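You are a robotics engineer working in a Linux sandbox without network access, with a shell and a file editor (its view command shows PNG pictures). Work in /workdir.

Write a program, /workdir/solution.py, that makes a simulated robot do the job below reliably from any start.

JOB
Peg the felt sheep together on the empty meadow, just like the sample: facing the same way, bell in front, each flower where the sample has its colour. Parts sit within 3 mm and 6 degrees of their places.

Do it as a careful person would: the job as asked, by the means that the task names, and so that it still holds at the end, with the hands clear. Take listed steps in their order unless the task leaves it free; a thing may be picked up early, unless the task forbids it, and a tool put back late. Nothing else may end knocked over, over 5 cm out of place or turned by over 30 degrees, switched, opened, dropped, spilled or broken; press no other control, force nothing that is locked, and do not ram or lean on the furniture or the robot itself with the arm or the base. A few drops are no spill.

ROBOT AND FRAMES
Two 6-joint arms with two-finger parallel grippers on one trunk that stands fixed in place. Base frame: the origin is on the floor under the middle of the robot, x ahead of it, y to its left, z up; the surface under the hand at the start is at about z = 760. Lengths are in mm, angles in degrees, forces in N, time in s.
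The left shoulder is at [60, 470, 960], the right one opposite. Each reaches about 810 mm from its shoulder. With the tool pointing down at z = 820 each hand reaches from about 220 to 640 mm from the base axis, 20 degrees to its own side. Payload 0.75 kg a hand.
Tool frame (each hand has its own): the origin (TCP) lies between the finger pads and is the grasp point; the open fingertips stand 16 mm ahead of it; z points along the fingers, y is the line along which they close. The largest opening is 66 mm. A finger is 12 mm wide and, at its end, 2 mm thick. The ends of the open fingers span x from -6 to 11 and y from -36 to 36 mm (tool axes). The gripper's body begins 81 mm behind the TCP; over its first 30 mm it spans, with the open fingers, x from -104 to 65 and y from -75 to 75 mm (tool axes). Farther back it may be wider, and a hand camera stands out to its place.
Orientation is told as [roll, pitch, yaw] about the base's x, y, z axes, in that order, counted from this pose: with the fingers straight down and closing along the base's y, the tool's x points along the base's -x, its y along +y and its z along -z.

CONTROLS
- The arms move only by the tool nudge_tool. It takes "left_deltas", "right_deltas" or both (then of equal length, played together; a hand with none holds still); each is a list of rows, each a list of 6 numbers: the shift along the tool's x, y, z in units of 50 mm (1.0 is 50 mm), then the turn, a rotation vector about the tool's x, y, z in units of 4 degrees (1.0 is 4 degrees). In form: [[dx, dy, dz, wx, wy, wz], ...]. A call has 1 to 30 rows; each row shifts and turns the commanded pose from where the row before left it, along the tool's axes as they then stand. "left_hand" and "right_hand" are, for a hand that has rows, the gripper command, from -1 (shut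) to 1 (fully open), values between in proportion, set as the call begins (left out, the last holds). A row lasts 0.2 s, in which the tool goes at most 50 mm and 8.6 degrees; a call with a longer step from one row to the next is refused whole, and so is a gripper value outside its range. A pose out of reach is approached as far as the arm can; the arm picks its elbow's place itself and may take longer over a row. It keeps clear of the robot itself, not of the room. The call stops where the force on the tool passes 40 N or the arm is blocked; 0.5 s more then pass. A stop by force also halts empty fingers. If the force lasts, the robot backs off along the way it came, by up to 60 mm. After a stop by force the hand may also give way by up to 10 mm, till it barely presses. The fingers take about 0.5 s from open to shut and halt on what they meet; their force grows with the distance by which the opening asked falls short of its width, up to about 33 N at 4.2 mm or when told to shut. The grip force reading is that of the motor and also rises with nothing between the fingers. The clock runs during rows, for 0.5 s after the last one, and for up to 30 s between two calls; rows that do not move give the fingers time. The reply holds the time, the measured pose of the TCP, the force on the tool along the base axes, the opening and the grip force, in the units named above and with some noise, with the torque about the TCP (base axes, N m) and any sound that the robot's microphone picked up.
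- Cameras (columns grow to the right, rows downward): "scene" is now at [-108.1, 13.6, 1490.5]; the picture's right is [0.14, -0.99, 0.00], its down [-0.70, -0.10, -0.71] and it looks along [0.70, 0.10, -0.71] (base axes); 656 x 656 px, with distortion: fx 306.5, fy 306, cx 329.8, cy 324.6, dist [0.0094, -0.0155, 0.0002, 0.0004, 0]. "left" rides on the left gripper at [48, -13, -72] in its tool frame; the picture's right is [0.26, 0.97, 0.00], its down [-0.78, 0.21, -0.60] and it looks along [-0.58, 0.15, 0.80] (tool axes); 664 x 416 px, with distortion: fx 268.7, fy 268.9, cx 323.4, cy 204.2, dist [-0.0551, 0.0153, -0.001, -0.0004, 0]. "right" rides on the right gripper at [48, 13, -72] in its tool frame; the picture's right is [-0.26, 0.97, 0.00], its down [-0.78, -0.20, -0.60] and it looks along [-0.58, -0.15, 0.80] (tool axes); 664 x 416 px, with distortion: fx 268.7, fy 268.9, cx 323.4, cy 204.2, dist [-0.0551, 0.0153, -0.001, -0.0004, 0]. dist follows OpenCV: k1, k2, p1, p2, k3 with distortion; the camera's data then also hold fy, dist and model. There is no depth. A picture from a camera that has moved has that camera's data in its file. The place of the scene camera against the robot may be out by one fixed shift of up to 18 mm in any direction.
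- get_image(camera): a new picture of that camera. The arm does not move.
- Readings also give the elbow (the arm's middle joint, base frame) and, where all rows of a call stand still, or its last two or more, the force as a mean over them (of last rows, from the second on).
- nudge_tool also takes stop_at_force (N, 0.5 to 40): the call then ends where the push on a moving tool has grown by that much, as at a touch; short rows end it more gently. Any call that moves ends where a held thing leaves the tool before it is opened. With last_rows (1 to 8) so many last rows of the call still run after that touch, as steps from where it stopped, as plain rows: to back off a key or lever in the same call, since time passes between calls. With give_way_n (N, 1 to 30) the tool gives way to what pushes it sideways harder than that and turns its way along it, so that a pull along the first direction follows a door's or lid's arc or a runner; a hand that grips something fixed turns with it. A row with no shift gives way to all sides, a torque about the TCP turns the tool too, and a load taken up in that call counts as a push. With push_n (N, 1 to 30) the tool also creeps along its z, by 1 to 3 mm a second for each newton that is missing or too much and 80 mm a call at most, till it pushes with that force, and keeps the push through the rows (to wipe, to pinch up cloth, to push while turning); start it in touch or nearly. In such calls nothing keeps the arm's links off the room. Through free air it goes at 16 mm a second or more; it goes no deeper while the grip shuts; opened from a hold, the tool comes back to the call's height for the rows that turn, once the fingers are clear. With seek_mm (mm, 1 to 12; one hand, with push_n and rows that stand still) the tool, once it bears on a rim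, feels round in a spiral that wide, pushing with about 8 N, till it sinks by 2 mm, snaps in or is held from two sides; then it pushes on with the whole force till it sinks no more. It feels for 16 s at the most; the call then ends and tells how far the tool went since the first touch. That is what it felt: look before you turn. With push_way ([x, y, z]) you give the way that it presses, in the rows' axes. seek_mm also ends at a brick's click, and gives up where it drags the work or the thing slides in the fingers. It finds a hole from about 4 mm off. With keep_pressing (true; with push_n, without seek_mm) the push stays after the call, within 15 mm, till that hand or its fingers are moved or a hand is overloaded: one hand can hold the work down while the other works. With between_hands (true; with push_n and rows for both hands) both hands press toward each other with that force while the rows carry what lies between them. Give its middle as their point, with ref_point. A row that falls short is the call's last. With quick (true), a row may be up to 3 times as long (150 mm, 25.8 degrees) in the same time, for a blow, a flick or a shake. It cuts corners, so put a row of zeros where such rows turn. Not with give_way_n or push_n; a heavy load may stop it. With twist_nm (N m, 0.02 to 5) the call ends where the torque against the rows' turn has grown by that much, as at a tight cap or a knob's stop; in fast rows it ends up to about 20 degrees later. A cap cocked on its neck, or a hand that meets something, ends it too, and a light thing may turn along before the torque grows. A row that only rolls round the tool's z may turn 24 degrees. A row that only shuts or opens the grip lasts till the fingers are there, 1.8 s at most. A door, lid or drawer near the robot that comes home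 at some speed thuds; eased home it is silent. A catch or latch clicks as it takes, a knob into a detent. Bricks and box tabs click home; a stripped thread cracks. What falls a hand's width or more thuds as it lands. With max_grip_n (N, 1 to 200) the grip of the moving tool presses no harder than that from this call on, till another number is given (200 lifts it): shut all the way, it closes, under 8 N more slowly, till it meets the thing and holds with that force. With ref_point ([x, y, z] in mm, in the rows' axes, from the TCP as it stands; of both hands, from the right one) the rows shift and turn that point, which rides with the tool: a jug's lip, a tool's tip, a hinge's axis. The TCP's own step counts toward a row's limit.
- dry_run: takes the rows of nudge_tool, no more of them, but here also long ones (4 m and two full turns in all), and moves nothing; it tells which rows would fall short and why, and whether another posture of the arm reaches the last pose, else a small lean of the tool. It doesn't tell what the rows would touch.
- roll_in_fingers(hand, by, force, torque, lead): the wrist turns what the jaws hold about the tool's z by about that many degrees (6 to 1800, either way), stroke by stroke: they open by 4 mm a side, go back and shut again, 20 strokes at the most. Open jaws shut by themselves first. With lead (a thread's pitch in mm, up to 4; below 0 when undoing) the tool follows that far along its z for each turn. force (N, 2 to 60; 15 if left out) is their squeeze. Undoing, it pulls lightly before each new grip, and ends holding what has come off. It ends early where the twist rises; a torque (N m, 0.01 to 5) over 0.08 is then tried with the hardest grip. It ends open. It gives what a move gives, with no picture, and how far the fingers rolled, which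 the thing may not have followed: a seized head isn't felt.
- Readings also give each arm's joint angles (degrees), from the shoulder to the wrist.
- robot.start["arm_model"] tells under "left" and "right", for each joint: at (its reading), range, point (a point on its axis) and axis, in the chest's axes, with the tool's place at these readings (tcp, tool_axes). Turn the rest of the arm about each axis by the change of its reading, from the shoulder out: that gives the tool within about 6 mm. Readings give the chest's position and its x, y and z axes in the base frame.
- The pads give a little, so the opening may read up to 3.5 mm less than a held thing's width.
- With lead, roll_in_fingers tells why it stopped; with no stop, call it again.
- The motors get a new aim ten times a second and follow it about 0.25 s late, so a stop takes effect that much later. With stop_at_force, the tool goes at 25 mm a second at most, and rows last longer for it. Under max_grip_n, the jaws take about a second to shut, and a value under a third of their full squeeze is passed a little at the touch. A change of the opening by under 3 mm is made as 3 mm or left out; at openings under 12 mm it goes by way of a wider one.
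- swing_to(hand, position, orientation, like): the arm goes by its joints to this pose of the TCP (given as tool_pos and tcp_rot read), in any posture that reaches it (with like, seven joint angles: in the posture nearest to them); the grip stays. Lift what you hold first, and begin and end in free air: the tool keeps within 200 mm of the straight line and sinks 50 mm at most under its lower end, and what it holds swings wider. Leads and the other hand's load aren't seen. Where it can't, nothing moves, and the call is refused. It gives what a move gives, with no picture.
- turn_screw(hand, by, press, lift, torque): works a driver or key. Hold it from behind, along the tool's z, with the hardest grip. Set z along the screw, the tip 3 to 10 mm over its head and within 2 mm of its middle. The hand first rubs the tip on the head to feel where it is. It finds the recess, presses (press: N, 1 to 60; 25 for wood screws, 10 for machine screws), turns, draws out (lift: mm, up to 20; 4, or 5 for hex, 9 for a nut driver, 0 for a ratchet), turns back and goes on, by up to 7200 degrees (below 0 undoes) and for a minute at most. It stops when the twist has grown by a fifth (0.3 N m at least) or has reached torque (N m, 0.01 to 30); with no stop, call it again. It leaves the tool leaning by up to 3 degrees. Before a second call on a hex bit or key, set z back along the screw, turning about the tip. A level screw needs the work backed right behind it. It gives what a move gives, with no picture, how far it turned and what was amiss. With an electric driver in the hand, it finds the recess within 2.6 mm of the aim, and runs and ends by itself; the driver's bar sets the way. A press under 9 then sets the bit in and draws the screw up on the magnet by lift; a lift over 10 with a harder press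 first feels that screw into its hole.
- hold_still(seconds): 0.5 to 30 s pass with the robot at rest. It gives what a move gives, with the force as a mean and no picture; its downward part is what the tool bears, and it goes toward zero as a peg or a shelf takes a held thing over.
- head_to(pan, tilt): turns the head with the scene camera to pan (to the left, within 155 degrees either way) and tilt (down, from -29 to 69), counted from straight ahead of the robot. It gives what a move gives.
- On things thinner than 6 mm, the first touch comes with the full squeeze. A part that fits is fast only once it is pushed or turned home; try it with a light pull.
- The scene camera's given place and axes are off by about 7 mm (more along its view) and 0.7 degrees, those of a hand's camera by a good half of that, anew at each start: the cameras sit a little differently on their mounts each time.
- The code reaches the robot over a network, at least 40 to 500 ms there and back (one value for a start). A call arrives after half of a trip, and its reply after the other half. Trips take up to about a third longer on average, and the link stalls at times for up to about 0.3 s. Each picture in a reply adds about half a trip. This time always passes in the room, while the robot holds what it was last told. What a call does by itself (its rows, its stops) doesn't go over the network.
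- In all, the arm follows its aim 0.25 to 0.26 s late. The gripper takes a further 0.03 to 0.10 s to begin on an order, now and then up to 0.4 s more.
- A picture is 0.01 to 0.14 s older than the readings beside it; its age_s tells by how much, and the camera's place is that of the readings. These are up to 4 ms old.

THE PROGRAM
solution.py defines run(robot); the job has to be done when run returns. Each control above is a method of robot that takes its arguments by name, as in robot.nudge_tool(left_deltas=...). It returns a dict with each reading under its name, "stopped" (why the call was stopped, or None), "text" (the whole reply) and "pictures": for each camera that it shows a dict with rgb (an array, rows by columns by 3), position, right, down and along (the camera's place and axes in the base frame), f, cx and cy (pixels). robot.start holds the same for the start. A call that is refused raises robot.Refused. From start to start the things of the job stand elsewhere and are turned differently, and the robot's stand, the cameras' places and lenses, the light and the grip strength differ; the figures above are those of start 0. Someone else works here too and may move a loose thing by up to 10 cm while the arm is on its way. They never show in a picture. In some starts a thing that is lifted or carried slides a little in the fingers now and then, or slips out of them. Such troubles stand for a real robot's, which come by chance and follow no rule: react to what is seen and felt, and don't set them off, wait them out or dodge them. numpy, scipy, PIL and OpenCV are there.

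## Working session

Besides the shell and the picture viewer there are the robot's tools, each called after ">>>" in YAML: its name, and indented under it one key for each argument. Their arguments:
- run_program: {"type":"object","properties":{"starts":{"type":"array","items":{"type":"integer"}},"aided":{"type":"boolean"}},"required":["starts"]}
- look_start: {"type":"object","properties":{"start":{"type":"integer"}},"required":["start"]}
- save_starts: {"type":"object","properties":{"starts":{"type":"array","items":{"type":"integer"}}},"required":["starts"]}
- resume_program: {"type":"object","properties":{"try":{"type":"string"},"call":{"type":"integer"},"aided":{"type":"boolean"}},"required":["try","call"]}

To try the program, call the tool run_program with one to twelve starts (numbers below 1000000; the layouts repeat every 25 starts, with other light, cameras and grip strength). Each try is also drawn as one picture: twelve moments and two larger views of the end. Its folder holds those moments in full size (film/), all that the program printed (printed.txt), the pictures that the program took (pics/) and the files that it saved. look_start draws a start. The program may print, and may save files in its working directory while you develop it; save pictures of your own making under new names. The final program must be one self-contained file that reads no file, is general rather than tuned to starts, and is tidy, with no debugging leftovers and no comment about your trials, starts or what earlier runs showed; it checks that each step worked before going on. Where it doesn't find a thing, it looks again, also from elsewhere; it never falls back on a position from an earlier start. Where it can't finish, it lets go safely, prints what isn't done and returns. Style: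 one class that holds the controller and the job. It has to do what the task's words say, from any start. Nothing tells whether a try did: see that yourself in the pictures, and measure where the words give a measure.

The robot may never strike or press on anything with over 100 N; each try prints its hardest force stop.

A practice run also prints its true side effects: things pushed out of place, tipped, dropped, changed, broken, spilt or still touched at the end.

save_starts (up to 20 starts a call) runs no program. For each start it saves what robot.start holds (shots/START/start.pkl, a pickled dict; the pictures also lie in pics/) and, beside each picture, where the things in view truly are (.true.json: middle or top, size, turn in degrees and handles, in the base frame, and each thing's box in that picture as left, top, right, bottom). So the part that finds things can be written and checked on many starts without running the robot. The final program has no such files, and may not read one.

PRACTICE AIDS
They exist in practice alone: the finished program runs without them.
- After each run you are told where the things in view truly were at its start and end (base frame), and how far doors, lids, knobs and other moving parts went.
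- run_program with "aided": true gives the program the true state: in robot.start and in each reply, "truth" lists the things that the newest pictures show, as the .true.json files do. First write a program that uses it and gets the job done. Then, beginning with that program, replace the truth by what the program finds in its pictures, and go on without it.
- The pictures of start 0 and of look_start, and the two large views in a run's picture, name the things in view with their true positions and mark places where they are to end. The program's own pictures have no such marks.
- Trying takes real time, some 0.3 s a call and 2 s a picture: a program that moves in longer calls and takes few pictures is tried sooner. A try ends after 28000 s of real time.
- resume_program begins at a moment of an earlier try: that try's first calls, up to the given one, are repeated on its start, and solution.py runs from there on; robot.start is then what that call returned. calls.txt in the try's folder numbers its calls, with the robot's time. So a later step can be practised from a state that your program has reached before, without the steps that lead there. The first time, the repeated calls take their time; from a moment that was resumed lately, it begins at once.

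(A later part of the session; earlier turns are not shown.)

```bash
cd /workdir && wc -l src/*.py && cat src/h_job.py
```

```text
   165 src/a_geom.py
   444 src/b_shapes.py
   387 src/c_vision.py
   281 src/e_motion.py
   295 src/f_survey.py
   142 src/g_plan.py
   341 src/h_job.py
  2055 total

    # ------------------------------------------------------------ handling a part

    def above(self, hand, pose, least_lift):
        """The pose, raised till the gripper is clear with its fingers wide open or with what they hold."""
        held = self.arms[hand].holds
        points = np.r_[finger_points(pose, self.arms[hand].opening if held else FULL_OPEN), carry(pose, BODY_POINTS)]
        if held:
            points = np.r_[points, cloud(place(held.shape, pose @ held.in_hand))]
        return shift(z=max(least_lift, -headroom(relief(self.things), points)[MARGINS.index(10 if held else 5.5)])) @ pose

    def spot(self, view, part, doubt, reach):
        """Find a part again near where it was; tells how well it matches."""
        found = recognise([view], part.shape, [part.pose], self.scene_round(part.pose[:3, 3], part), part.floor, doubt, reach)
        if found.rating < FAINT or found.match < 0.4:
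            return 0.0
        part.pose = found.pose
        return found.match

    def pick(self, way):
        """Take a part, looking at it from afar and from near, and lift it clear.

        Tells whether it was taken; it is left if it lies otherwise than the way was planned for."""
        hand, part = way.hand, way.part
        self.last_spot, planned = part.pose[:3, 3], part.pose
        self.travel(hand, self.above(hand, part.pose @ way.pose @ shift(z=-15), HOVER))
        far = self.look(hand)
        match = self.spot(far, part, (5, 5, 1.5, 2, 2, 6), 14)
        if match < CLEAR_MATCH and not np.isfinite(part.floor):
            self.find_again(far, part)
        elif not match:
            raise Trouble(f"the {part.kind} part is not where it should be")
        change = difference(part.pose, planned)
        if norm(change[:3]) > 10 or norm(change[3:]) > 20:
            return False
        self.grip(hand, way.width + OPEN_PLAY)
        self.straight(hand, withdrawn(part.pose @ way.pose, 14), 8)
        views = [self.look(hand), far]
        if not self.spot(views[0], part, (2, 2, 1.5, 1, 1, 3), 4):
            raise Trouble(f"the {part.kind} part is not seen from near by")
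        part.doubt = np.array([2, 2, 2.5, 2, 2, 4])
        fit(views, [part], self.scene_round(part.pose[:3, 3], part), (4, 2.5, 2),
            loose_rig(views, part.pose[:3, 3], (0.7, 0.7, 0.7, 0.15, 0.15, 0.15)))
        self.close_in(hand, part.pose @ way.pose, 2.0 if part.kind in FLAT or part.upset else 0.0)
        self.take(way)
        return True

    def close_in(self, hand, tool, sink):
        """Bring the open fingers down round a part; for a flat one they sink so much deeper, or onto what it lies on."""
        self.straight(hand, withdrawn(tool, 6), 5, within=3)
        self.edge(hand, np.zeros(3), [withdrawn(tool, height)[:3, 3] for height in (3, -sink)], free=False)
        for _ in range(3):
            miss = (self.tool_at(hand) - tool)[:3, 3]
            if norm(miss[:2]) < 1.8 and -3 - sink < miss[2] < 1.5 - sink / 2:
                break
            self.edge(hand, np.zeros(3), [withdrawn(tool, -sink)[:3, 3]], free=miss[2] < 4)

    def take(self, way):
        """Shut the fingers on a part, lift it clear and see that it is held well."""
        hand, part, arm = way.hand, way.part, self.arms[way.hand]
        tool, soft = self.tool_at(hand), part.kind in COLOURS
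        self.grip(hand, 0, max_grip_n=KINDS[part.kind].squeeze)
        if not (0.3 * way.width if soft else way.width - 3.5) < arm.opening < way.width + 3:
            self.misses += [carry(part.pose, KINDS[part.kind].middle)] * bool(arm.opening < 3)
            self.release(hand, way.width + OPEN_PLAY)
            raise Trouble(f"the fingers missed the {part.kind} part")
        self.loose.remove(part)
        in_hand = inv(tool) @ part.pose
        part.in_hand = shift(y=-carry(in_hand, way.point)[1]) @ in_hand
        part.pivot = inv(part.in_hand) @ shift(*carry(part.in_hand, way.point))
        part.width, part.floor, arm.holds = way.width, -np.inf, part
        if soft:
            part.shape = squashed(part.shape, way.point, way.pose[:3, 1], arm.opening / way.width)
        self.lift(hand, shift(z=14) @ tool, 4, free=False)
        self.lift(hand, self.above(hand, self.tool_at(hand), 16), 8)
        self.check_hold(hand, [self.look(hand)])

    def check_hold(self, hand, views):
        """See how the part sits in the fingers, which may have turned it."""
        part = self.arms[hand].holds
        scene, tries = self.scene_round(part.pose[:3, 3]), []
        for angle in (0, -18, 18):
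            trial = place(part.shape, part.pose @ part.pivot @ turn("y", angle) @ inv(part.pivot), (1, 0.5, 1, 4, 8, 4))
            trial.pivot = part.pivot
            fit(views, [trial], scene, (8, 5, 3, 2))
            tries.append((rate(views, trial, scene) * (0.85 * (trial.count > 40) if angle else 1), trial.pose))
        part.pose = max(tries, key=lambda found: found[0])[1]
        part.in_hand = inv(self.tool_at(hand)) @ part.pose

    def release(self, hand, opening):
        """Open the fingers, draw them up and away, and open them fully."""
        arm = self.arms[hand]
        part, arm.holds = arm.holds, None
        if part:
            part.shape, part.pivot = SHAPES[part.kind], shift(*SHAPES[part.kind][0].centre)
            self.loose.append(part)
        self.grip(hand, opening)
        self.lift(hand, withdrawn(self.tool_at(hand), 14), 4, free=False)
        self.lift(hand, self.above(hand, self.tool_at(hand) @ shift(z=-15), 15), 8)
        self.grip(hand, FULL_OPEN)

    def put_down(self, hand, way):
        """Put the held part into the seat or on the place that a way leads to, and see that it stays there."""
        part = self.arms[hand].holds
        if not np.isfinite(way.cost):
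            raise Trouble(f"the {part.kind} part has nowhere to go")
        if way.rest.seat:
            return self.insert(hand, way.rest.seat, way.symmetry)
        tool = way.rest.pose @ way.symmetry @ inv(part.in_hand)
        self.lay(hand, shift(z=room_cost(way.land, tool, part.width, RELEASE_PLAY)[1]) @ tool)
        part.pose = way.rest.pose
        self.find_again(self.look(hand), part)

    def lay(self, hand, tool):
        """Bring the tool down to a pose from above and let go."""
        self.last_spot = np.r_[tool[:2, 3], TABLE]
        self.travel(hand, self.above(hand, tool, 25))
        self.straight(hand, shift(z=5) @ tool)
        self.edge(hand, np.zeros(3), [tool[:3, 3] + [0, 0, z] for z in (3, 1, -1)], free=False)
        self.release(hand, self.arms[hand].holds.width + RELEASE_PLAY)

    def group_of(self, seat):
        """The meadow or the rack that a seat belongs to, and all that stands on it."""
        if seat.base is not self.rack:
            return self.built
        return [self.rack.part] + [part for part in self.loose if self.level_at(part.pose[:3, 3]) == TABLE + RACK_TOP]

    def watch(self, hand, seat, earlier=None):
        """Set the other hand's camera where it sees the part meet its seat from the side, across an earlier view."""
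        other, side, tip = OTHER[hand], self.tool_at(hand)[:3, 1], carry(self.arms[hand].holds.pose, seat.tip)

        def penalty(back):
            apart = 90 - np.abs(angle_between(back, earlier.pose[:3, 3] - tip) - 90) if earlier else 90
            return 1 - np.abs(back @ side) + 3 * np.abs(back[:, 2] - 0.4) + 5 * ramp(apart, 65, 15)

        sights = np.r_[mouth(seat) + ring(7, z=1, count=6), tip + ring(7, z=4, count=6), [tip + [0, 0, 12]]]
        pose = self.viewpoint(other, sights, 140, penalty, [seat.base.part])
        if pose is not None:
            self.travel(other, pose)

    def measure(self, hand, seat, part, earlier=()):
        """Fit the work, and then a seat's base and the part at it, to new pictures of both hands and to earlier ones."""
        views = [self.look(hand), self.look(OTHER[hand]), *earlier]
        base, centre, held = seat.base.part, mouth(seat), self.arms[hand].holds
        group = [thing for thing in self.group_of(seat) if thing is not part]
        others = self.scene_round(centre, part, *group)
        base.shape = STANDING_BODY if base.shape is BODY else base.shape
        whole = place(merged(group, group[0].pose), group[0].pose, (4, 4, 3, 1, 1, 2))
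        whole.pivot = shift(*carry(inv(whole.pose), centre))
        fit(views, [whole], others + [part], (14, 8, 4), loose_rig(views, centre, (3, 3, 3, 0.4, 0.4, 0.4)))
        if whole.match < 0.25:
            raise Trouble(f"the place of the {part.kind} part is not where it should be")
        move_with(group, whole.pose)
        if base is group[0]:
            base, rest = whole, []
            whole.doubt = np.array([1.5, 1.5, 1.5, 0.5, 0.5, 1])
        else:
            rest = [place(merged([thing for thing in group if thing is not base], whole.pose), whole.pose, [1e-3] * 6)]
            base.doubt = np.array([1.5, 1.5, 0.7, 1.5, 1.5, 2.5])
        if held:
            self.check_hold(hand, views)
        else:
            part.pose = seat_pose(seat) @ part.on_seat
        part.doubt = np.array([1.5, 0.7, 1.5, 3, 6, 3] if held else [1.5, 1.5, 3, 4, 4, 4])
        fit(views, [base, part] + rest, others, (12,) * (part.kind == "body") + (8, 5, 3, 2),
            loose_rig(views, centre, (1.5, 1.5, 1.5, 0.3, 0.3, 0.3)))
        move_with(group, whole.pose)
        if part.match < 0.3:
            raise Trouble(f"the {part.kind} part is not seen where it should be")
        if held:
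            part.in_hand = inv(self.tool_at(hand)) @ part.pose

    def tip_offset(self, hand, seat):
        """Where the held part's peg or hole is, from the mouth of its seat."""
        return carry(self.arms[hand].holds.pose, seat.tip) - mouth(seat)

    def press(self, hand, seat, radius, depth):
        """Lower the held part's peg or hole to this depth in its seat, and there lead it once round a small loop."""
        arm = self.arms[hand]
        height = self.tip_offset(hand, seat)[2]
        heights = np.linspace(height, -depth, int(abs(height + depth) / 2.5) + 2)[1:]
        targets = mouth(seat) + np.r_[np.outer(heights, UP), ring(radius, z=-depth, count=5), [[0, 0, -depth]] * 2]
        path = self.fine_path(hand, carry(arm.holds.in_hand, seat.tip), targets)
        ways = senses(np.vstack([arm.joints, path]))
        ways[:, 1] = 1
        self.drive(hand, np.vstack([path + arm.sag + ways * JOINT_FRICTION, path[-1] + arm.sag]))

    def sink(self, hand, seat, radius, depth, goal):
        """Press the held part lightly on its seat, and on down to the goal as long as it is seen to go in straight.

        Tells whether it is in."""
        part = self.arms[hand].holds
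        self.edge(hand, carry(part.in_hand, seat.tip), [mouth(seat, 2)])
        for extra in (0, 2, 4, 6):
            self.press(hand, seat, radius, depth)
            self.measure(hand, seat, part)
            offset = self.tip_offset(hand, seat)
            if -offset[2] < SUNK or norm(offset[:2]) > 3.5 or seat_error(seat, part.pose)[1] > 14:
                return False
            if -offset[2] > max(0.8 * goal - 0.5, 3.5):
                return True
            radius, depth = 1.2, min(goal + extra, 9) if -offset[2] < 4 else goal + extra
        return -offset[2] > 0.55 * goal

    def insert(self, hand, seat, symmetry):
        """Bring the held part over a seat, sight it from two sides, press it in, let go and see where it is."""
        part = self.arms[hand].holds

        def tool(height):
            return shift(z=height) @ seat_pose(seat) @ symmetry @ inv(part.in_hand)

        self.last_spot = np.r_[mouth(seat)[:2], TABLE]
        self.travel(hand, self.above(hand, tool(seat.depth), 25))
        self.straight(hand, tool(seat.depth + 10))
        self.watch(hand, seat)
        self.measure(hand, seat, part)
        for radius, depth in PECKS:
            self.straight(hand, tool(seat.depth + 5.5), 3, within=3)
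            earlier = self.look(OTHER[hand])
            self.watch(hand, seat, earlier)
            self.measure(hand, seat, part, [earlier])
            cost, short = room_cost(relief(self.things), tool(0), part.width, RELEASE_PLAY, seat.depth - seat.peck + 1)
            if not np.isfinite(cost + self.strain(hand, tool(0), 4)):
                raise Trouble(f"the {part.kind} part sits badly in the fingers")
            if seat_error(seat, part.pose)[1] > 4 or norm(self.tip_offset(hand, seat)[:2]) > 4:
                self.straight(hand, tool(seat.depth + 5.5), 3, within=3)
            if self.sink(hand, seat, radius, depth, seat.depth - (short or -1)):
                break
            self.lift(hand, shift(z=6 - min(self.tip_offset(hand, seat)[2], 0)) @ self.tool_at(hand), 3, free=False)
        else:
            raise Trouble(f"the {part.kind} part does not go in")
        self.release(hand, part.width + RELEASE_PLAY)
        part.pose, part.on_seat, part.floor, part.upset = seat_pose(seat) @ symmetry, symmetry, seat_floor(seat), False
        self.measure(hand, seat, part)
        group = self.group_of(seat)
        level = shift(*group[0].pose[:2, 3], TABLE) @ turn("z", heading(group[0].pose[:2, 0]))
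        move_with(group + [part] * (part not in group), level)

    # ------------------------------------------------------------ the job

    def advance(self, seat):
        """Take a part and put it into a seat, or down where it can be taken better."""
        onward = self.onward_costs(seat, self.things)
        way = self.choose_way(seat, onward)
        if not np.isfinite(way.cost):
            seat.tries += 2
            raise Trouble(f"no {seat.kind} part is in reach")
        self.failures.append((seat.kind, way.pose))
        if self.pick(way):
            part, then = way.part, self.held_way(way.hand, seat, onward, way.detours)
            self.put_down(way.hand, then)
            if then.rest.seat is seat:
                if not sits_well(seat, part.pose):
                    raise Trouble(f"the {seat.kind} part does not sit well")
                self.loose.remove(part)
                seat.part = part
        self.failures.pop()

    def fetch_early(self, part):
        """Bring a part nearer if the growing sheep would stand in the way to it."""
        seat = [seat for seat in self.seats if seat.kind == part.kind][-1]
        sheep, picks = [stand_in(other) for other in self.seats[:self.seats.index(seat)]], self.pick_costs(part)
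        if self.pick_costs(part, sheep).min() > picks.min() + 2:
            detours = self.detours(part, self.onward_costs(seat, self.built + sheep), also=sheep)
            way = best_way(part, picks + detours.costs)
            if np.isfinite(way.cost) and self.pick(way):
                self.put_down(way.hand, self.best_rest(way.hand, detours))

    def put_away(self, hand):
        """Put down the held part where it can be taken again, or else anyhow on a free place of the table."""
        part = self.arms[hand].holds
        seat = next(seat for seat in self.seats if seat.kind == part.kind and not seat.part)
        with contextlib.suppress(Trouble):
            self.lift(hand, self.above(hand, self.tool_at(hand), 20), free=False)
            self.check_hold(hand, [self.look(hand)])
            self.put_down(hand, self.best_rest(hand, self.detours(part, self.onward_costs(seat, self.things)), 2 * REST_SPARE))
        for spot, lean in itertools.product(self.free_spots(self.things), (10, 35)):
            if self.arms[hand].holds:
                tool = shift(*spot) @ pointing(heading(spot - self.arms[hand].shoulder), lean)
                low = min(lowest(part.shape, tool @ part.in_hand), lowest(gripper(FULL_OPEN), tool))
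                with contextlib.suppress(Trouble):
                    self.lay(hand, shift(z=TABLE + 1 - low) @ tool)

    def let_go(self):
        """Put down what a hand still holds, and leave both hands open and clear."""
        for hand, arm in self.arms.items():
            if arm.holds:
                self.put_away(hand)
            if arm.holds or arm.opening < FULL_OPEN - 3:
                self.release(hand, arm.opening + RELEASE_PLAY)

    def review(self):
        self.let_go()
        self.take_stock(self.overview(self.ground.part.pose[:3, 3], STANCES[:4]))

    def attempt(self, step, *arguments):
        """Do a step; if it does not work, let go and take stock again."""
        for step in [functools.partial(step, *arguments)] + [self.review] * 3:
            try:
                return step()
            except (Trouble, self.robot.Refused) as trouble:
                print(f"{trouble}; looking again")
        raise Trouble("the arms cannot go on")

    def next_seat(self):
        """The first empty seat that has all that it rests on, and has not been given up."""
        for seat in self.seats:
            needs = RESTS_ON.get(seat.kind, ())
            if not seat.part and seat.base.part and seat.tries < MOST_TRIES and all(
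                    other.part for other in self.seats if other.kind in needs):
                return seat
        return None

    def build(self):
        """Find everything, fill one seat after another, and look the sheep over."""
        self.take_stock(self.begin())
        self.seats = []
        for stage in self.stages:
            self.seats += self.order_of(stage, self.seats)
        for part in [part for part in self.loose if part.kind not in RACKED]:
            if part in self.loose:
                self.attempt(self.fetch_early, part)
        while seat := self.next_seat():
            seat.tries += 1
            self.attempt(self.advance, seat)
            if not self.next_seat():
                self.attempt(self.review)

    def work(self):
        """Do the job as far as it goes, take the hands away and tell how it went."""
        for step in (self.build, self.let_go, lambda: self.park("left"), lambda: self.park("right")):
            try:
                step()
            except (Trouble, self.robot.Refused) as trouble:
                print(trouble)
        missing = [seat.kind for seat in self.seats if not seat.part] if self.seats else ["the whole sheep"]
        print("not done: " + ", ".join(missing) if missing else "the sheep is finished")


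def run(robot):
    SheepBuilder(robot).work()
```

```bash
cd /workdir && for s in 2 5 6 9 11 12 15 18 19 20 21 23; do echo "== $s"; tail -n 12 runs/026_start$s/notes.txt | cut -c1-250; tail -n 12 runs/026_start$s/printed.txt | cut -c1-200; done | head -330
```

```text
== 2
    self.take_stock(self.overview(self.ground.part.pose[:3, 3], STANCES[:4]))
    ~~~~~~~~~~~~~~~^^^^^^^^^^^^^^^^^^^^^^^^^^^^^^^^^^^^^^^^^^^^^^^^^^^^^^^^^^
  File "solution.py", line 2094, in new
    r=old(b,*a,**k)
  File "solution.py", line 1548, in take_stock
    unseen = self.check_seats(views)
  File "solution.py", line 1430, in check_seats
    unseen += [seat] * (bool(old) and part.rating < LIKELY)
              ~~~~~~~^~~~~~~~~~~~~~~~~~~~~~~~~~~~~~~~~~~~~~
TypeError: can't multiply sequence by non-int of type 'numpy.bool'

END 1628.0 2814.0614681243896
== 5
    self.take_stock(self.overview(self.ground.part.pose[:3, 3], STANCES[:4]))
    ~~~~~~~~~~~~~~~^^^^^^^^^^^^^^^^^^^^^^^^^^^^^^^^^^^^^^^^^^^^^^^^^^^^^^^^^^
  File "solution.py", line 2094, in new
    r=old(b,*a,**k)
  File "solution.py", line 1548, in take_stock
    unseen = self.check_seats(views)
  File "solution.py", line 1430, in check_seats
    unseen += [seat] * (bool(old) and part.rating < LIKELY)
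              ~~~~~~~^~~~~~~~~~~~~~~~~~~~~~~~~~~~~~~~~~~~~~
TypeError: can't multiply sequence by non-int of type 'numpy.bool'

END 1669.4 2898.2400567531586
== 6
    self.take_stock(self.overview(self.ground.part.pose[:3, 3], STANCES[:4]))
    ~~~~~~~~~~~~~~~^^^^^^^^^^^^^^^^^^^^^^^^^^^^^^^^^^^^^^^^^^^^^^^^^^^^^^^^^^
  File "solution.py", line 2094, in new
    r=old(b,*a,**k)
  File "solution.py", line 1548, in take_stock
    unseen = self.check_seats(views)
  File "solution.py", line 1430, in check_seats
    unseen += [seat] * (bool(old) and part.rating < LIKELY)
              ~~~~~~~^~~~~~~~~~~~~~~~~~~~~~~~~~~~~~~~~~~~~~
TypeError: can't multiply sequence by non-int of type 'numpy.bool'

END 2118.9 3520.016571998596
== 9
    self.take_stock(self.overview(self.ground.part.pose[:3, 3], STANCES[:4]))
    ~~~~~~~~~~~~~~~^^^^^^^^^^^^^^^^^^^^^^^^^^^^^^^^^^^^^^^^^^^^^^^^^^^^^^^^^^
  File "solution.py", line 2094, in new
    r=old(b,*a,**k)
  File "solution.py", line 1548, in take_stock
    unseen = self.check_seats(views)
  File "solution.py", line 1430, in check_seats
    unseen += [seat] * (bool(old) and part.rating < LIKELY)
              ~~~~~~~^~~~~~~~~~~~~~~~~~~~~~~~~~~~~~~~~~~~~~
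TypeError: can't multiply sequence by non-int of type 'numpy.bool'

END 1307.3 2341.717166185379
== 11
    self.take_stock(self.overview(self.ground.part.pose[:3, 3], STANCES[:4]))
    ~~~~~~~~~~~~~~~^^^^^^^^^^^^^^^^^^^^^^^^^^^^^^^^^^^^^^^^^^^^^^^^^^^^^^^^^^
  File "solution.py", line 2094, in new
    r=old(b,*a,**k)
  File "solution.py", line 1548, in take_stock
    unseen = self.check_seats(views)
  File "solution.py", line 1430, in check_seats
    unseen += [seat] * (bool(old) and part.rating < LIKELY)
              ~~~~~~~^~~~~~~~~~~~~~~~~~~~~~~~~~~~~~~~~~~~~~
TypeError: can't multiply sequence by non-int of type 'numpy.bool'

END 1488.4 2582.3280262947083
== 12
    self.take_stock(self.overview(self.ground.part.pose[:3, 3], STANCES[:4]))
    ~~~~~~~~~~~~~~~^^^^^^^^^^^^^^^^^^^^^^^^^^^^^^^^^^^^^^^^^^^^^^^^^^^^^^^^^^
  File "solution.py", line 2094, in new
    r=old(b,*a,**k)
  File "solution.py", line 1548, in take_stock
    unseen = self.check_seats(views)
  File "solution.py", line 1430, in check_seats
    unseen += [seat] * (bool(old) and part.rating < LIKELY)
              ~~~~~~~^~~~~~~~~~~~~~~~~~~~~~~~~~~~~~~~~~~~~~
TypeError: can't multiply sequence by non-int of type 'numpy.bool'

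END 1197.6 2180.4128425121307
== 15
    self.take_stock(self.overview(self.ground.part.pose[:3, 3], STANCES[:4]))
    ~~~~~~~~~~~~~~~^^^^^^^^^^^^^^^^^^^^^^^^^^^^^^^^^^^^^^^^^^^^^^^^^^^^^^^^^^
  File "solution.py", line 2094, in new
    r=old(b,*a,**k)
  File "solution.py", line 1548, in take_stock
    unseen = self.check_seats(views)
  File "solution.py", line 1430, in check_seats
    unseen += [seat] * (bool(old) and part.rating < LIKELY)
              ~~~~~~~^~~~~~~~~~~~~~~~~~~~~~~~~~~~~~~~~~~~~~
TypeError: can't multiply sequence by non-int of type 'numpy.bool'

END 1727.8 2894.4260880947113
== 18
    self.take_stock(self.overview(self.ground.part.pose[:3, 3], STANCES[:4]))
    ~~~~~~~~~~~~~~~^^^^^^^^^^^^^^^^^^^^^^^^^^^^^^^^^^^^^^^^^^^^^^^^^^^^^^^^^^
  File "solution.py", line 2094, in new
    r=old(b,*a,**k)
  File "solution.py", line 1548, in take_stock
    unseen = self.check_seats(views)
  File "solution.py", line 1430, in check_seats
    unseen += [seat] * (bool(old) and part.rating < LIKELY)
              ~~~~~~~^~~~~~~~~~~~~~~~~~~~~~~~~~~~~~~~~~~~~~
TypeError: can't multiply sequence by non-int of type 'numpy.bool'

END 1365.8 2488.6104867458344
== 19
    self.take_stock(self.overview(self.ground.part.pose[:3, 3], STANCES[:4]))
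    ~~~~~~~~~~~~~~~^^^^^^^^^^^^^^^^^^^^^^^^^^^^^^^^^^^^^^^^^^^^^^^^^^^^^^^^^^
  File "solution.py", line 2094, in new
    r=old(b,*a,**k)
  File "solution.py", line 1548, in take_stock
    unseen = self.check_seats(views)
  File "solution.py", line 1430, in check_seats
    unseen += [seat] * (bool(old) and part.rating < LIKELY)
              ~~~~~~~^~~~~~~~~~~~~~~~~~~~~~~~~~~~~~~~~~~~~~
TypeError: can't multiply sequence by non-int of type 'numpy.bool'

END 1563.4 2781.5725083351135
== 20
    self.take_stock(self.overview(self.ground.part.pose[:3, 3], STANCES[:4]))
    ~~~~~~~~~~~~~~~^^^^^^^^^^^^^^^^^^^^^^^^^^^^^^^^^^^^^^^^^^^^^^^^^^^^^^^^^^
  File "solution.py", line 2094, in new
    r=old(b,*a,**k)
  File "solution.py", line 1548, in take_stock
    unseen = self.check_seats(views)
  File "solution.py", line 1430, in check_seats
    unseen += [seat] * (bool(old) and part.rating < LIKELY)
              ~~~~~~~^~~~~~~~~~~~~~~~~~~~~~~~~~~~~~~~~~~~~~
TypeError: can't multiply sequence by non-int of type 'numpy.bool'

END 1426.3 2676.16867685318
== 21
    self.take_stock(self.overview(self.ground.part.pose[:3, 3], STANCES[:4]))
    ~~~~~~~~~~~~~~~^^^^^^^^^^^^^^^^^^^^^^^^^^^^^^^^^^^^^^^^^^^^^^^^^^^^^^^^^^
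  File "solution.py", line 2094, in new
    r=old(b,*a,**k)
  File "solution.py", line 1548, in take_stock
    unseen = self.check_seats(views)
  File "solution.py", line 1430, in check_seats
    unseen += [seat] * (bool(old) and part.rating < LIKELY)
              ~~~~~~~^~~~~~~~~~~~~~~~~~~~~~~~~~~~~~~~~~~~~~
TypeError: can't multiply sequence by non-int of type 'numpy.bool'

END 952.3 1786.8128290176392
== 23
    self.take_stock(self.overview(self.ground.part.pose[:3, 3], STANCES[:4]))
    ~~~~~~~~~~~~~~~^^^^^^^^^^^^^^^^^^^^^^^^^^^^^^^^^^^^^^^^^^^^^^^^^^^^^^^^^^
  File "solution.py", line 2094, in new
    r=old(b,*a,**k)
  File "solution.py", line 1548, in take_stock
    unseen = self.check_seats(views)
  File "solution.py", line 1430, in check_seats
    unseen += [seat] * (bool(old) and part.rating < LIKELY)
              ~~~~~~~^~~~~~~~~~~~~~~~~~~~~~~~~~~~~~~~~~~~~~
TypeError: can't multiply sequence by non-int of type 'numpy.bool'

END 1084.7 1986.8843402862549
```

```bash
cd /workdir && cat src/g_plan.py src/f_survey.py
```

```text
    # ------------------------------------------------------------ choosing grasps
    # Tables of costs have one row for each hand and one column for each grasp.

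    def reach_cost(self, hand, poses):
        """What it costs to hold the tool at these poses and a little above them; a stretched arm is less steady."""
        costs, lean = np.full(len(poses), np.inf), angle_between(poses[:, :3, 2], np.array(DOWN))
        fair = np.flatnonzero(lean < MOST_LEAN)
        fair = fair[lowest(GRIPPER_BODY, poses[fair]) > TABLE + 5]
        costs[fair] = self.strain(hand, poses[fair]) + (lean[fair] / 50) ** 2 + ramp(lean[fair], 58, MOST_LEAN)
        fair = np.isfinite(costs)
        elbow = self.joints_for(hand, poses[fair])[:, 2]
        costs[fair] += (0.5 * self.strain(hand, shift(z=HOVER) @ poses[fair])
                        + 3 * ramp(elbow, 65, 25) ** 2 + 3 * ramp(elbow, 40, 25))
        return costs

    def hold_costs(self, land, poses, widths, play=OPEN_PLAY, spare=0.0):
        """What it costs to hold these widths with the tool at these poses, among the things of a relief."""
        costs = np.array([self.reach_cost(hand, poses) for hand in HANDS])
        fair = np.isfinite(costs).any(0)
        if fair.any():
            costs[:, fair] += room_cost(land, poses[fair], np.broadcast_to(widths, fair.shape)[fair], play, spare)[0]
        return costs

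    def seat_costs(self, land, seat, grasps):
        """What it costs to fill a seat with these grasps, for each of the part's symmetries."""
        tools = (seat_pose(seat) @ symmetries(seat.kind)[:, None] @ grasps.pose).reshape(-1, 4, 4)
        keys = tools.reshape(-1, 16) @ np.sqrt(np.arange(2, 18))
        _, first, same = np.unique(keys.round(5), return_index=True, return_inverse=True)
        count = len(grasps.width)
        costs = self.hold_costs(land, tools[first], grasps.width[first % count], RELEASE_PLAY, seat.depth - seat.peck)
        return costs[:, same].reshape(2, -1, count)

    def onward_costs(self, seat, things):
        """What it costs to fill a seat among these things."""
        return self.seat_costs(relief(things), seat, GRASPS[seat.kind]).min(1)

    def own_costs(self, kind):
        """What each grasp of a kind costs by itself; one like a grasp that has failed costs more."""
        grasps = GRASPS[kind]
        return grasps.cost + sum(1.5 * ramp(norm((grasps.pose - pose)[:, :3, 1:3].reshape(-1, 6)), 0.6, 0.2)
                                 for failed, pose in self.failures if failed == kind)

    def pick_costs(self, part, also=()):
        """What it costs to take a part; the fingertips may come to rest on what it lies on."""
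        land, grasps = relief(self.without(part) + list(also)), GRASPS[part.kind]
        return self.hold_costs(land, part.pose @ grasps.pose, grasps.width, spare=PICK_SPARE) + self.own_costs(part.kind)

    def order_of(self, seats, earlier):
        """An order for the seats of a stage in which those filled first are least in the way."""
        def cost_as_last(seat):
            others = [stand_in(other) for other in earlier + seats if other is not seat]
            return np.min(self.onward_costs(seat, self.built + others) + GRASPS[seat.kind].cost) + 0.5 * (seat.kind in COLOURS)

        seats, order = list(seats), []
        while len(seats) > 1:
            order.insert(0, min(seats, key=cost_as_last))
            seats.remove(order[0])
        return seats + order

    def free_spots(self, things, count=8):
        """Places on the table, well apart, that are far from these things and near the robot."""
        table = ConvexHull(self.table).equations
        grid = np.stack(np.meshgrid(np.arange(240, 660, 15), np.arange(-330, 330, 15)), -1).reshape(-1, 2)
        grid = grid[(grid @ table[:, :2].T + table[:, 2]).max(1) < -5]
        room = KDTree(np.concatenate([cloud(thing)[:, :2] for thing in things])).query(grid)[0]
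        spots = []
        for spot in grid[np.argsort(0.1 * norm(grid - [360, 0]) - np.minimum(room, 60))]:
            if all(norm(spot - other) > 65 for other in spots):
                spots.append(spot)
        return [np.r_[spot, TABLE] for spot in spots[:count]]

    def rests_for(self, part, things, land):
        """Free places where a part can be put down on its way: poses on the table or the rack, and seats in the rack."""
        kind, info, rack, rests = part.kind, KINDS[part.kind], self.rack.part, []
        spots, points = self.free_spots(things), thinned(SHAPES[kind], 12)
        if rack and kind in ("body", "head", "collar"):
            spots += list(carry(rack.pose, [(x, 0, RACK_TOP) for x in (19, 78, 138)]))
        for tilts, step, cost, steady in ((info.usual * (kind not in PEGGED), 15, 0.0, True),
                                          (info.fallen * (part.upset or kind == "tuft"), 30, 2.0, True),
                                          (info.tipping * part.upset, 30, 9.0, False)):
            for spot in spots:
                rests += [Record(pose=pose, seat=None, cost=cost, steady=steady)
                          for pose in resting(kind, tilts, spot, spot[2], step)
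                          if headroom(land, carry(pose, points))[MARGINS.index(10)] > -10.5]
        holes = RACK_WIDE_HOLES if kind in ("leg", "ear") else RACK_NARROW_HOLES if kind in PEGGED else []
        for hole, yaw in itertools.product(holes if rack else (), range(0, 360, 15)):
            seat = new_seat(kind, self.rack, shift(*hole, RACK_FLOOR + (kind == "ear")) @ turn("z", yaw), 9)
            if all(norm(thing.pose[:2, 3] - seat_pose(seat)[:2, 3]) > 30 for thing in self.loose if thing is not part):
                rests.append(Record(pose=seat_pose(seat), seat=seat, cost=1.0, steady=True))
        return rests

    def detours(self, part, onward, hop=HOP, also=()):
        """The rests for a part, what it costs to get on from each, and the costs of going by way of the best one.

        The way from a rest may lead over further rests; each time the part is put down costs a hop.
        Where the part tips over, the way on is not known, and the rest's own cost stands for it."""
        things, grasps, own = self.without(part) + list(also), GRASPS[part.kind], self.own_costs(part.kind)
        land = relief(things)
        rests = self.rests_for(part, things, land)
        holds = np.array([self.hold_costs(land, rest.pose @ grasps.pose, grasps.width)
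                          for rest in rests]).reshape(-1, *onward.shape)
        costs = np.full(onward.shape, np.inf)
        for _ in range(3):
            values = np.where([rest.steady for rest in rests], (holds + own + np.minimum(onward, costs)).min((1, 2)), hop)
            values += [hop + rest.cost for rest in rests]
            costs = (holds + values[:, None, None]).min(0, initial=np.inf)
        return Record(land=land, rests=rests, values=values, costs=costs)

    def best_rest(self, hand, detours, spare=REST_SPARE):
        """The best place to put down the part in the fingers."""
        part, best = self.arms[hand].holds, Record(cost=np.inf)
        for rest, value in zip(detours.rests, np.minimum(detours.values, 30)):
            turns = symmetries(part.kind) if part.kind in PEGGED else np.eye(4)[None]
            tools = rest.pose @ turns @ inv(part.in_hand)
            costs = self.hold_costs(detours.land, tools, part.width, RELEASE_PLAY, spare)[HANDS.index(hand)] + value
            if costs.min() < best.cost:
                best = Record(cost=costs.min(), rest=rest, symmetry=turns[np.argmin(costs)], land=detours.land)
        return best

    def choose_way(self, seat, onward):
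        """The part, the hand and the grasp with which to begin filling a seat."""
        picks = {part: self.pick_costs(part) for part in self.loose if part.kind == seat.kind}
        hop, ideal = hop_cost(seat), np.min(onward + GRASPS[seat.kind].cost)
        best = min((best_way(part, costs + onward) for part, costs in picks.items()),
                   key=lambda way: way.cost, default=Record(cost=np.inf))
        for part in sorted(picks, key=lambda part: picks[part].min())[:2]:
            if best.cost > hop + 1 + picks[part].min() + ideal:
                detours = self.detours(part, onward, hop)
                best = min(best, best_way(part, picks[part] + detours.costs, detours), key=lambda way: way.cost)
        return best

    def held_way(self, hand, seat, onward, detours):
        """How the part in the fingers goes on: into its seat, or to a rest, with one of its symmetries."""
        part = self.arms[hand].holds
        hold = Record(pose=inv(part.in_hand)[None], width=np.array([part.width]))
        costs = self.seat_costs(relief(self.things), seat, hold)[HANDS.index(hand), :, 0]
        way = Record(cost=costs.min(), rest=Record(seat=seat), symmetry=symmetries(part.kind)[np.argmin(costs)])
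        if way.cost > hop_cost(seat) + 3 + np.min(onward + GRASPS[part.kind].cost):
            detours = detours or self.detours(part, onward, hop_cost(seat))
            way = min(way, self.best_rest(hand, detours), key=lambda way: way.cost)
        return way

    # ------------------------------------------------------------ taking stock

    def stance(self, hand, target, swing, lean, spin, distance, back):
        """A pose high above the work from which the hand's camera takes in the target and what is round it."""
        arm, side = self.arms[hand], 1 if hand == "left" else -1
        outward = heading(target - arm.shoulder)
        pose = pointing(outward + swing * side, lean, spin * side)
        pose[:3, 3] = target - [back, 0, 0] - pose[:3, :3] @ (turn("y", -22)[:3, 2] * distance + arm.mount[:3, 3])
        pose[2, 3] += max(0, SURVEY_HEIGHT - lowest(gripper(FULL_OPEN), pose))
        poses = np.array([shift(*turn("z", outward)[:3, 0] * -step) @ pose for step in range(0, 400, 10)])
        return poses[np.argmin(np.maximum(self.strain(hand, poses), 0.9))]

    def overview(self, target, stances):
        views = []
        for hand in HANDS:
            self.park(OTHER[hand])
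            for stance in stances:
                with contextlib.suppress(Trouble):
                    self.travel(hand, self.stance(hand, target, *stance))
                    views.append(self.look(hand))
        return views

    def rough_meadows(self):
        """Rough poses of what may be the empty meadow, as the head sees it from one way after another."""
        for pan, tilt in ((0, 45), (25, 50), (-25, 50), (0, 30)):
            for hand in HANDS:
                self.park(hand)
            self.robot.head_to(pan=pan, tilt=tilt)
            picture = self.robot.get_image(camera="scene")["pictures"]["scene"]
            for patch in green_patches(make_view(picture, given_camera(picture)))[:1]:
                yield patch.pose

    def find_mount(self, hand, views):
        """Where the hand's camera sits, from the fingers in its pictures."""
        rig = Record(doubt=np.array([6, 6, 6, 0.4, 0.4, 0.4]), poses=lambda state: len(views) * [
            shift(*state[:3]) @ CAMERA_MOUNT[hand] @ twist(np.r_[0, 0, 0, state[3:]])])
        for view in views:
            view.pose, view.fingers = CAMERA_MOUNT[hand], []
        fit(views, [place(views[0].own, np.eye(4), [1e-3] * 6)], searches=(40, 25, 12, 6, 3, 2), rig=rig)
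        self.arms[hand].mount = views[0].pose

    def calibrate(self, views, things, searches, others=()):
        """Fit these things together with the errors of the joint readings."""
        begin = np.concatenate([self.arms[hand].offsets for hand in HANDS])

        def poses(state):
            for hand, offsets in zip(HANDS, (begin + state).reshape(2, 6)):
                self.arms[hand].offsets = offsets
            return [self.aimed(view).pose for view in views]

        fit(views, things, others, searches, Record(doubt=np.tile(OFFSET_DOUBT, 2), poses=poses))

    def calibrate_on_meadow(self, views, rough):
        """Calibrate cameras and arms; the meadow's rim is fitted first, then its holes either way round."""
        for hand, arm in self.arms.items():
            arm.offsets = np.zeros(6)
            self.find_mount(hand, [view for view in views if view.hand == hand])
        rim = place(MEADOW[:2], rough, (30, 30, 0.01, 0.01, 0.01, 15))
        self.calibrate(views, [rim], (45, 30, 18, 10, 5))
        tries = [place(MEADOW, rim.pose @ turn("z", angle), LEVEL_DOUBT) for angle in (0, 180)]
        for meadow in tries:
            fit(views, [meadow], searches=(5, 3))
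        self.ground.part = max(tries, key=lambda thing: thing.match)
        self.calibrate(views, [self.ground.part], (4, 2.5))
        return self.ground.part.match > 0.7

    def read_sample(self, views):
        """Learn from the sample which colour goes where and which way the sheep faces."""
        spots = [spots_of(views, colour, TABLE + 43, 10)[:3] for colour in COLOURS]
        fits = [(*align(FLOWER_HOLES, [seen[k] for k in order]), [COLOURS[k] for k in order])
                for seen in itertools.product(*spots) for order in itertools.permutations(range(4))]
        pose, errors, colours = min(fits, key=lambda found: found[1].max(), default=(None, np.array([np.inf]), None))
        if errors.max() > 4:
            return False
        ground = Thing(part=place(MEADOW, pose))
        ways = [sum(sheep_seats(ground, colours, facing), []) for facing in (0, 180)]
        heads = np.array([[carry(seat_pose(seat), KINDS["head"].middle) for seat in seats if seat.kind == "head"]
                          for seats in ways])
        facing = int(np.argmax(vote(views, "black", heads)))
        things = [ground.part] + [stand_in(seat) for seat in ways[facing]]
        points = carry(inv(pose), np.concatenate([cloud(thing)[::5] for thing in things]))
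        self.fixtures = [place([piece(points[ConvexHull(points).vertices], None, like="sample")], pose)]
        self.stages = sheep_seats(self.ground, colours, 180 * facing)
        self.seats = sum(self.stages, [])
        return True

    def begin(self):
        """Find the meadow, calibrate the arms on it and read the sample."""
        for rough in self.rough_meadows():
            views = self.overview(carry(rough, [0, 0, MEADOW_TOP]), STANCES)
            if self.calibrate_on_meadow(views, rough):
                break
        else:
            raise Trouble("the empty meadow is not in sight")
        for offset in ((130, -130, 0), (130, 130, 0), None):
            if self.read_sample(views):
                return views
            if offset:
                views += self.overview(self.ground.part.pose[:3, 3] + offset, STANCES[1:4])
        raise Trouble("the sample is not in sight")

    @property
    def built(self):
        return [seat.part for seat in [self.ground] + self.seats if seat.part]

    @property
    def things(self):
        return self.built + self.loose + self.fixtures + [self.rack.part] * bool(self.rack.part)

    def without(self, part):
        return [thing for thing in self.things if thing is not part]

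    def scene_round(self, point, *but, reach=190):
        return [thing for thing in self.things if thing not in but and norm(thing.pose[:2, 3] - point[:2]) < reach
                + 100 * (thing is self.rack.part)]

    def level_at(self, spot):
        """The height of the table, the rack or the meadow at a spot."""
        for support, top in ((self.rack.part, RACK_TOP), (self.ground.part, MEADOW_TOP)):
            if support and clearance(support.shape, support.pose, [[spot[0], spot[1], TABLE + 7]]) < 0:
                return TABLE + top
        return TABLE

    def refind_meadow(self, views):
        old = self.ground.part.pose
        shape = merged(self.built, old)
        found = recognise(best_views(views, carry(old, [0, 0, 20]), []), shape, [old], [], doubt=LEVEL_DOUBT, reach=15)
        if found.rating < SURE:
            for spot in [spot for spot in spots_of(views, "grass", TABLE + MEADOW_TOP, 55)[:3]
                         if norm(spot - self.fixtures[0].pose[:3, 3]) > 90]:
                poses = [shift(*spot[:2], TABLE) @ turn("z", yaw) for yaw in range(0, 360, 15)]
                found = max(found, recognise(best_views(views, spot, []), shape, poses, [], doubt=LEVEL_DOUBT, reach=35),
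                            key=lambda thing: thing.rating)
        if found.rating > LIKELY:
            move_with(self.built, found.pose)

    def check_seats(self, views):
        """See which of the seats that were worked on hold their part; one that sits badly counts as loose.

        A part that was once seen to sit well keeps its seat unless it is clearly seen to have left it.
        Gives the seats whose part cannot be made out."""
        unseen = []
        for seat in sorted(self.seats, key=lambda seat: bool(seat.part)):
            covered = any(other.part and seat.kind in RESTS_ON.get(other.kind, ()) for other in self.seats)
            if seat.tries and seat.base.part and not covered:
                old, seat.part = seat.part, None
                poses = [old.pose] if old else list(seat_pose(seat) @ symmetries(seat.kind)[:4])
                poses += [shift(z=z) @ pose for z in (5, 10) for pose in poses]
                part = self.recognise_part(views, seat.kind, poses, seat_floor(seat), (3, 3, 3, 4, 4, 4), 4)
                if part.rating < (SURE if old else LIKELY):
                    seat.part = old
                    unseen += [seat] * (bool(old) and part.rating < LIKELY)
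                elif sits_well(seat, part.pose, 1.6 if old or seat.tries > 3 else 1.2):
                    seat.part = old or part
                else:
                    self.loose.append(part)
        return unseen

    def recognise_part(self, views, kind, poses, floor=-np.inf, doubt=USUAL_DOUBT, reach=8):
        """A part fitted from the likeliest of these poses; if it seems to rest on a level, it is laid exactly on it."""
        middle = carry(poses[0], KINDS[kind].middle)
        scene = self.scene_round(middle)
        part = recognise(best_views(views, middle, scene), SHAPES[kind], poses, scene, floor, doubt, reach)
        if part.rating:
            middle = carry(part.pose, KINDS[kind].middle)
            gap = lowest(part.shape, part.pose) - self.level_at(middle)
            if abs(gap) < 5 and not np.isfinite(floor):
                part.pose = shift(z=-gap) @ part.pose
            part.kind, part.upset = kind, bool(part.pose[2, 2] < 0.7)
            part.rating *= self.unclaimed(middle) * self.credit(middle)
        return part

    def find_again(self, view, part):
        """See anew how a loose part lies, for it may lie in another way than was thought; forget it if it is not there."""
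        info = KINDS[part.kind]
        middle = carry(part.pose, info.middle)
        self.loose.remove(part)
        best = self.recognise_part([view], part.kind, [part.pose], reach=14)
        if best.rating < CERTAIN or best.match < CLEAR_MATCH:
            tries = [self.recognise_part([view], part.kind, resting(part.kind, [tilt], middle, self.level_at(middle)),
                                         doubt=FALLEN_DOUBT, reach=14) for tilt in info.usual + info.fallen + info.tipping]
            other = max(tries, key=lambda found: found.rating)
            best = other if other.rating > 1.1 * best.rating else best
        if best.rating < LIKELY:
            raise Trouble(f"the {part.kind} part is not where it should be")
        part.pose, part.upset, part.rating = best.pose, best.upset, best.rating
        self.loose.append(part)

    def inspect(self, part):
        """Look at a loose part from near by."""
        middle = carry(part.pose, KINDS[part.kind].middle)
        for hand in sorted(HANDS, key=lambda hand: norm(self.arms[hand].shoulder - middle)):
            self.park(OTHER[hand])
            pose = self.viewpoint(hand, middle + ring(14, z=3, count=6), 140, lambda back: 4 * np.abs(back[:, 2] - 0.8), [part])
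            if pose is not None:
                self.travel(hand, pose)
                return self.find_again(self.look(hand), part)

    def unclaimed(self, point):
        return all(clearance(thing.shape, thing.pose, [point]) > 2 for thing in self.things)

    def credit(self, points):
        """How far a likeness at these points is believed: less far from the meadow, and where the fingers met nothing."""
        far = ramp(norm(points[..., :2] - self.ground.part.pose[:2, 3]), 340, 440)
        return 1 - 0.2 * far - 0.2 * np.any([norm(points - miss) < 20 for miss in self.misses], 0)

    def wanted(self, kind):
        return (sum(seat.kind == kind and not seat.part for seat in self.seats)
                - sum(part.kind == kind for part in self.loose))

    def candidates(self, views, kind, level, height, count):
        """The clearest unclaimed spots at which a part of a kind may rest on a level, with its middle so much higher."""
        info = KINDS[kind]
        for stuff in info.stuffs:
            spots = (spot for spot in spots_of(views, stuff, level + height, info.radius, self.credit)
                     if self.unclaimed(spot) and any(level in (self.level_at(point), TABLE + RACK_FLOOR)
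                                                     for point in spot + ring(12, count=4)))
            yield from itertools.islice(spots, count)

    def find_loose(self, views, kind, fallen, count, enough):
        """Add up to so many parts of a kind that rest in the usual way, or in any way and on anything."""
        info, found, full = KINDS[kind], [], len(self.loose) + count
        racked = kind in RACKED and not fallen
        tilts, doubt = (info.usual + info.fallen + info.tipping, FALLEN_DOUBT) if fallen else (info.usual, USUAL_DOUBT)
        heights = np.unique([round(carry(resting(kind, [tilt], np.zeros(2), 0, 360)[0], info.middle)[2] / 8) * 8
                             for tilt in tilts])
        for level, height in itertools.product((TABLE, TABLE + RACK_TOP, TABLE + MEADOW_TOP) if fallen else
                                               (TABLE + RACK_FLOOR * racked,), heights):
            for spot in self.candidates(views, kind, level, height, count + 3):
                poses = [pose for pose in resting(kind, tilts, spot, level)
                         if abs(carry(pose, info.middle)[2] - spot[2]) < 6]
                part = self.recognise_part(views, kind, poses, TABLE + RACK_TOP + 2 if racked else -np.inf,
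                                           doubt, info.radius)
                (self.loose if part.rating > (CERTAIN if fallen else SURE) else found).append(part)
                if len(self.loose) == full:
                    return True
        for part in sorted(found, key=lambda part: -part.rating):
            if len(self.loose) < full and part.rating > enough and self.unclaimed(carry(part.pose, info.middle)):
                self.loose.append(part)
        return len(self.loose) == full

    def find_rack(self):
        """The rack, from the legs and flowers that stand in it."""
        racked = [part for part in self.loose if part.kind in RACKED and np.isfinite(part.floor)]
        holes = [np.array(RACK_WIDE_HOLES if part.kind == "leg" else RACK_FLOWER_HOLES) for part in racked]
        spots = np.array([part.pose[:3, 3] for part in racked])
        best = []
        for i, j in itertools.combinations(range(len(racked)), 2):
            for pair in itertools.product(holes[i], holes[j]):
                local = carry(inv(align(pair, spots[[i, j]])[0]), spots)[:, :2]
                matches = [(hole, spot) for mine, at, spot in zip(holes, local, spots) for hole in mine if norm(hole - at) < 3]
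                best = max(best, matches, key=len)
        if len(best) > 4 or (len(best) > 2 and not self.rack.part):
            self.rack.part = place(RACK, align(*zip(*best))[0])

    def find_sign(self, views):
        for spot in [spot for spot in spots_of(views, "wool", TABLE + 14, 22) if self.unclaimed(spot)][:3]:
            poses = [shift(*spot[:2], TABLE) @ turn("z", yaw) for yaw in range(0, 180, 15)]
            sign = recognise(best_views(views, spot, self.things), SIGN, poses, self.things, reach=30)
            if sign.rating > LIKELY:
                self.fixtures[1:] = [sign]
                return

    def take_stock(self, views):
        """Find where everything is now, looking again from elsewhere while a part is missing."""
        middle = self.ground.part.pose[:3, 3]
        targets = [self.last_spot, middle + [-170, 0, 0], middle + [0, 200, 0], middle + [0, -200, 0]]
        known, self.loose = self.loose, []
        self.refind_meadow(views)
        unseen = self.check_seats(views)
        for old in known:
            part = self.recognise_part(views, old.kind, [old.pose], old.floor, reach=5)
            if part.rating > SURE and self.wanted(old.kind) > 0:
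                self.loose.append(part)
        while True:
            for fallen, kind in itertools.product((False, True), KINDS):
                if self.wanted(kind) > 0:
                    lenient = len(targets) < 4 if fallen else kind in RACKED
                    self.find_loose(views, kind, fallen, self.wanted(kind), LIKELY if lenient else SURE)
                if kind == "leg":
                    self.find_rack()
            if not targets or not any(self.wanted(kind) > 0 for kind in KINDS):
                break
            views = views + self.overview(targets.pop(0), STANCES[1:4])
        for seat in unseen:
            if self.find_loose(views, seat.kind, True, 1, CERTAIN):
                seat.part = None
        if len(self.fixtures) < 2:
            self.find_sign(views)
        for part in list(self.loose):
            if not np.isfinite(part.floor) and (part.upset or part.rating < (SURE if part.kind in PEGGED else CERTAIN)):
                with contextlib.suppress(Trouble):
                    self.inspect(part)
        self.table += [thing.pose[:2, 3] for thing in self.things]
```

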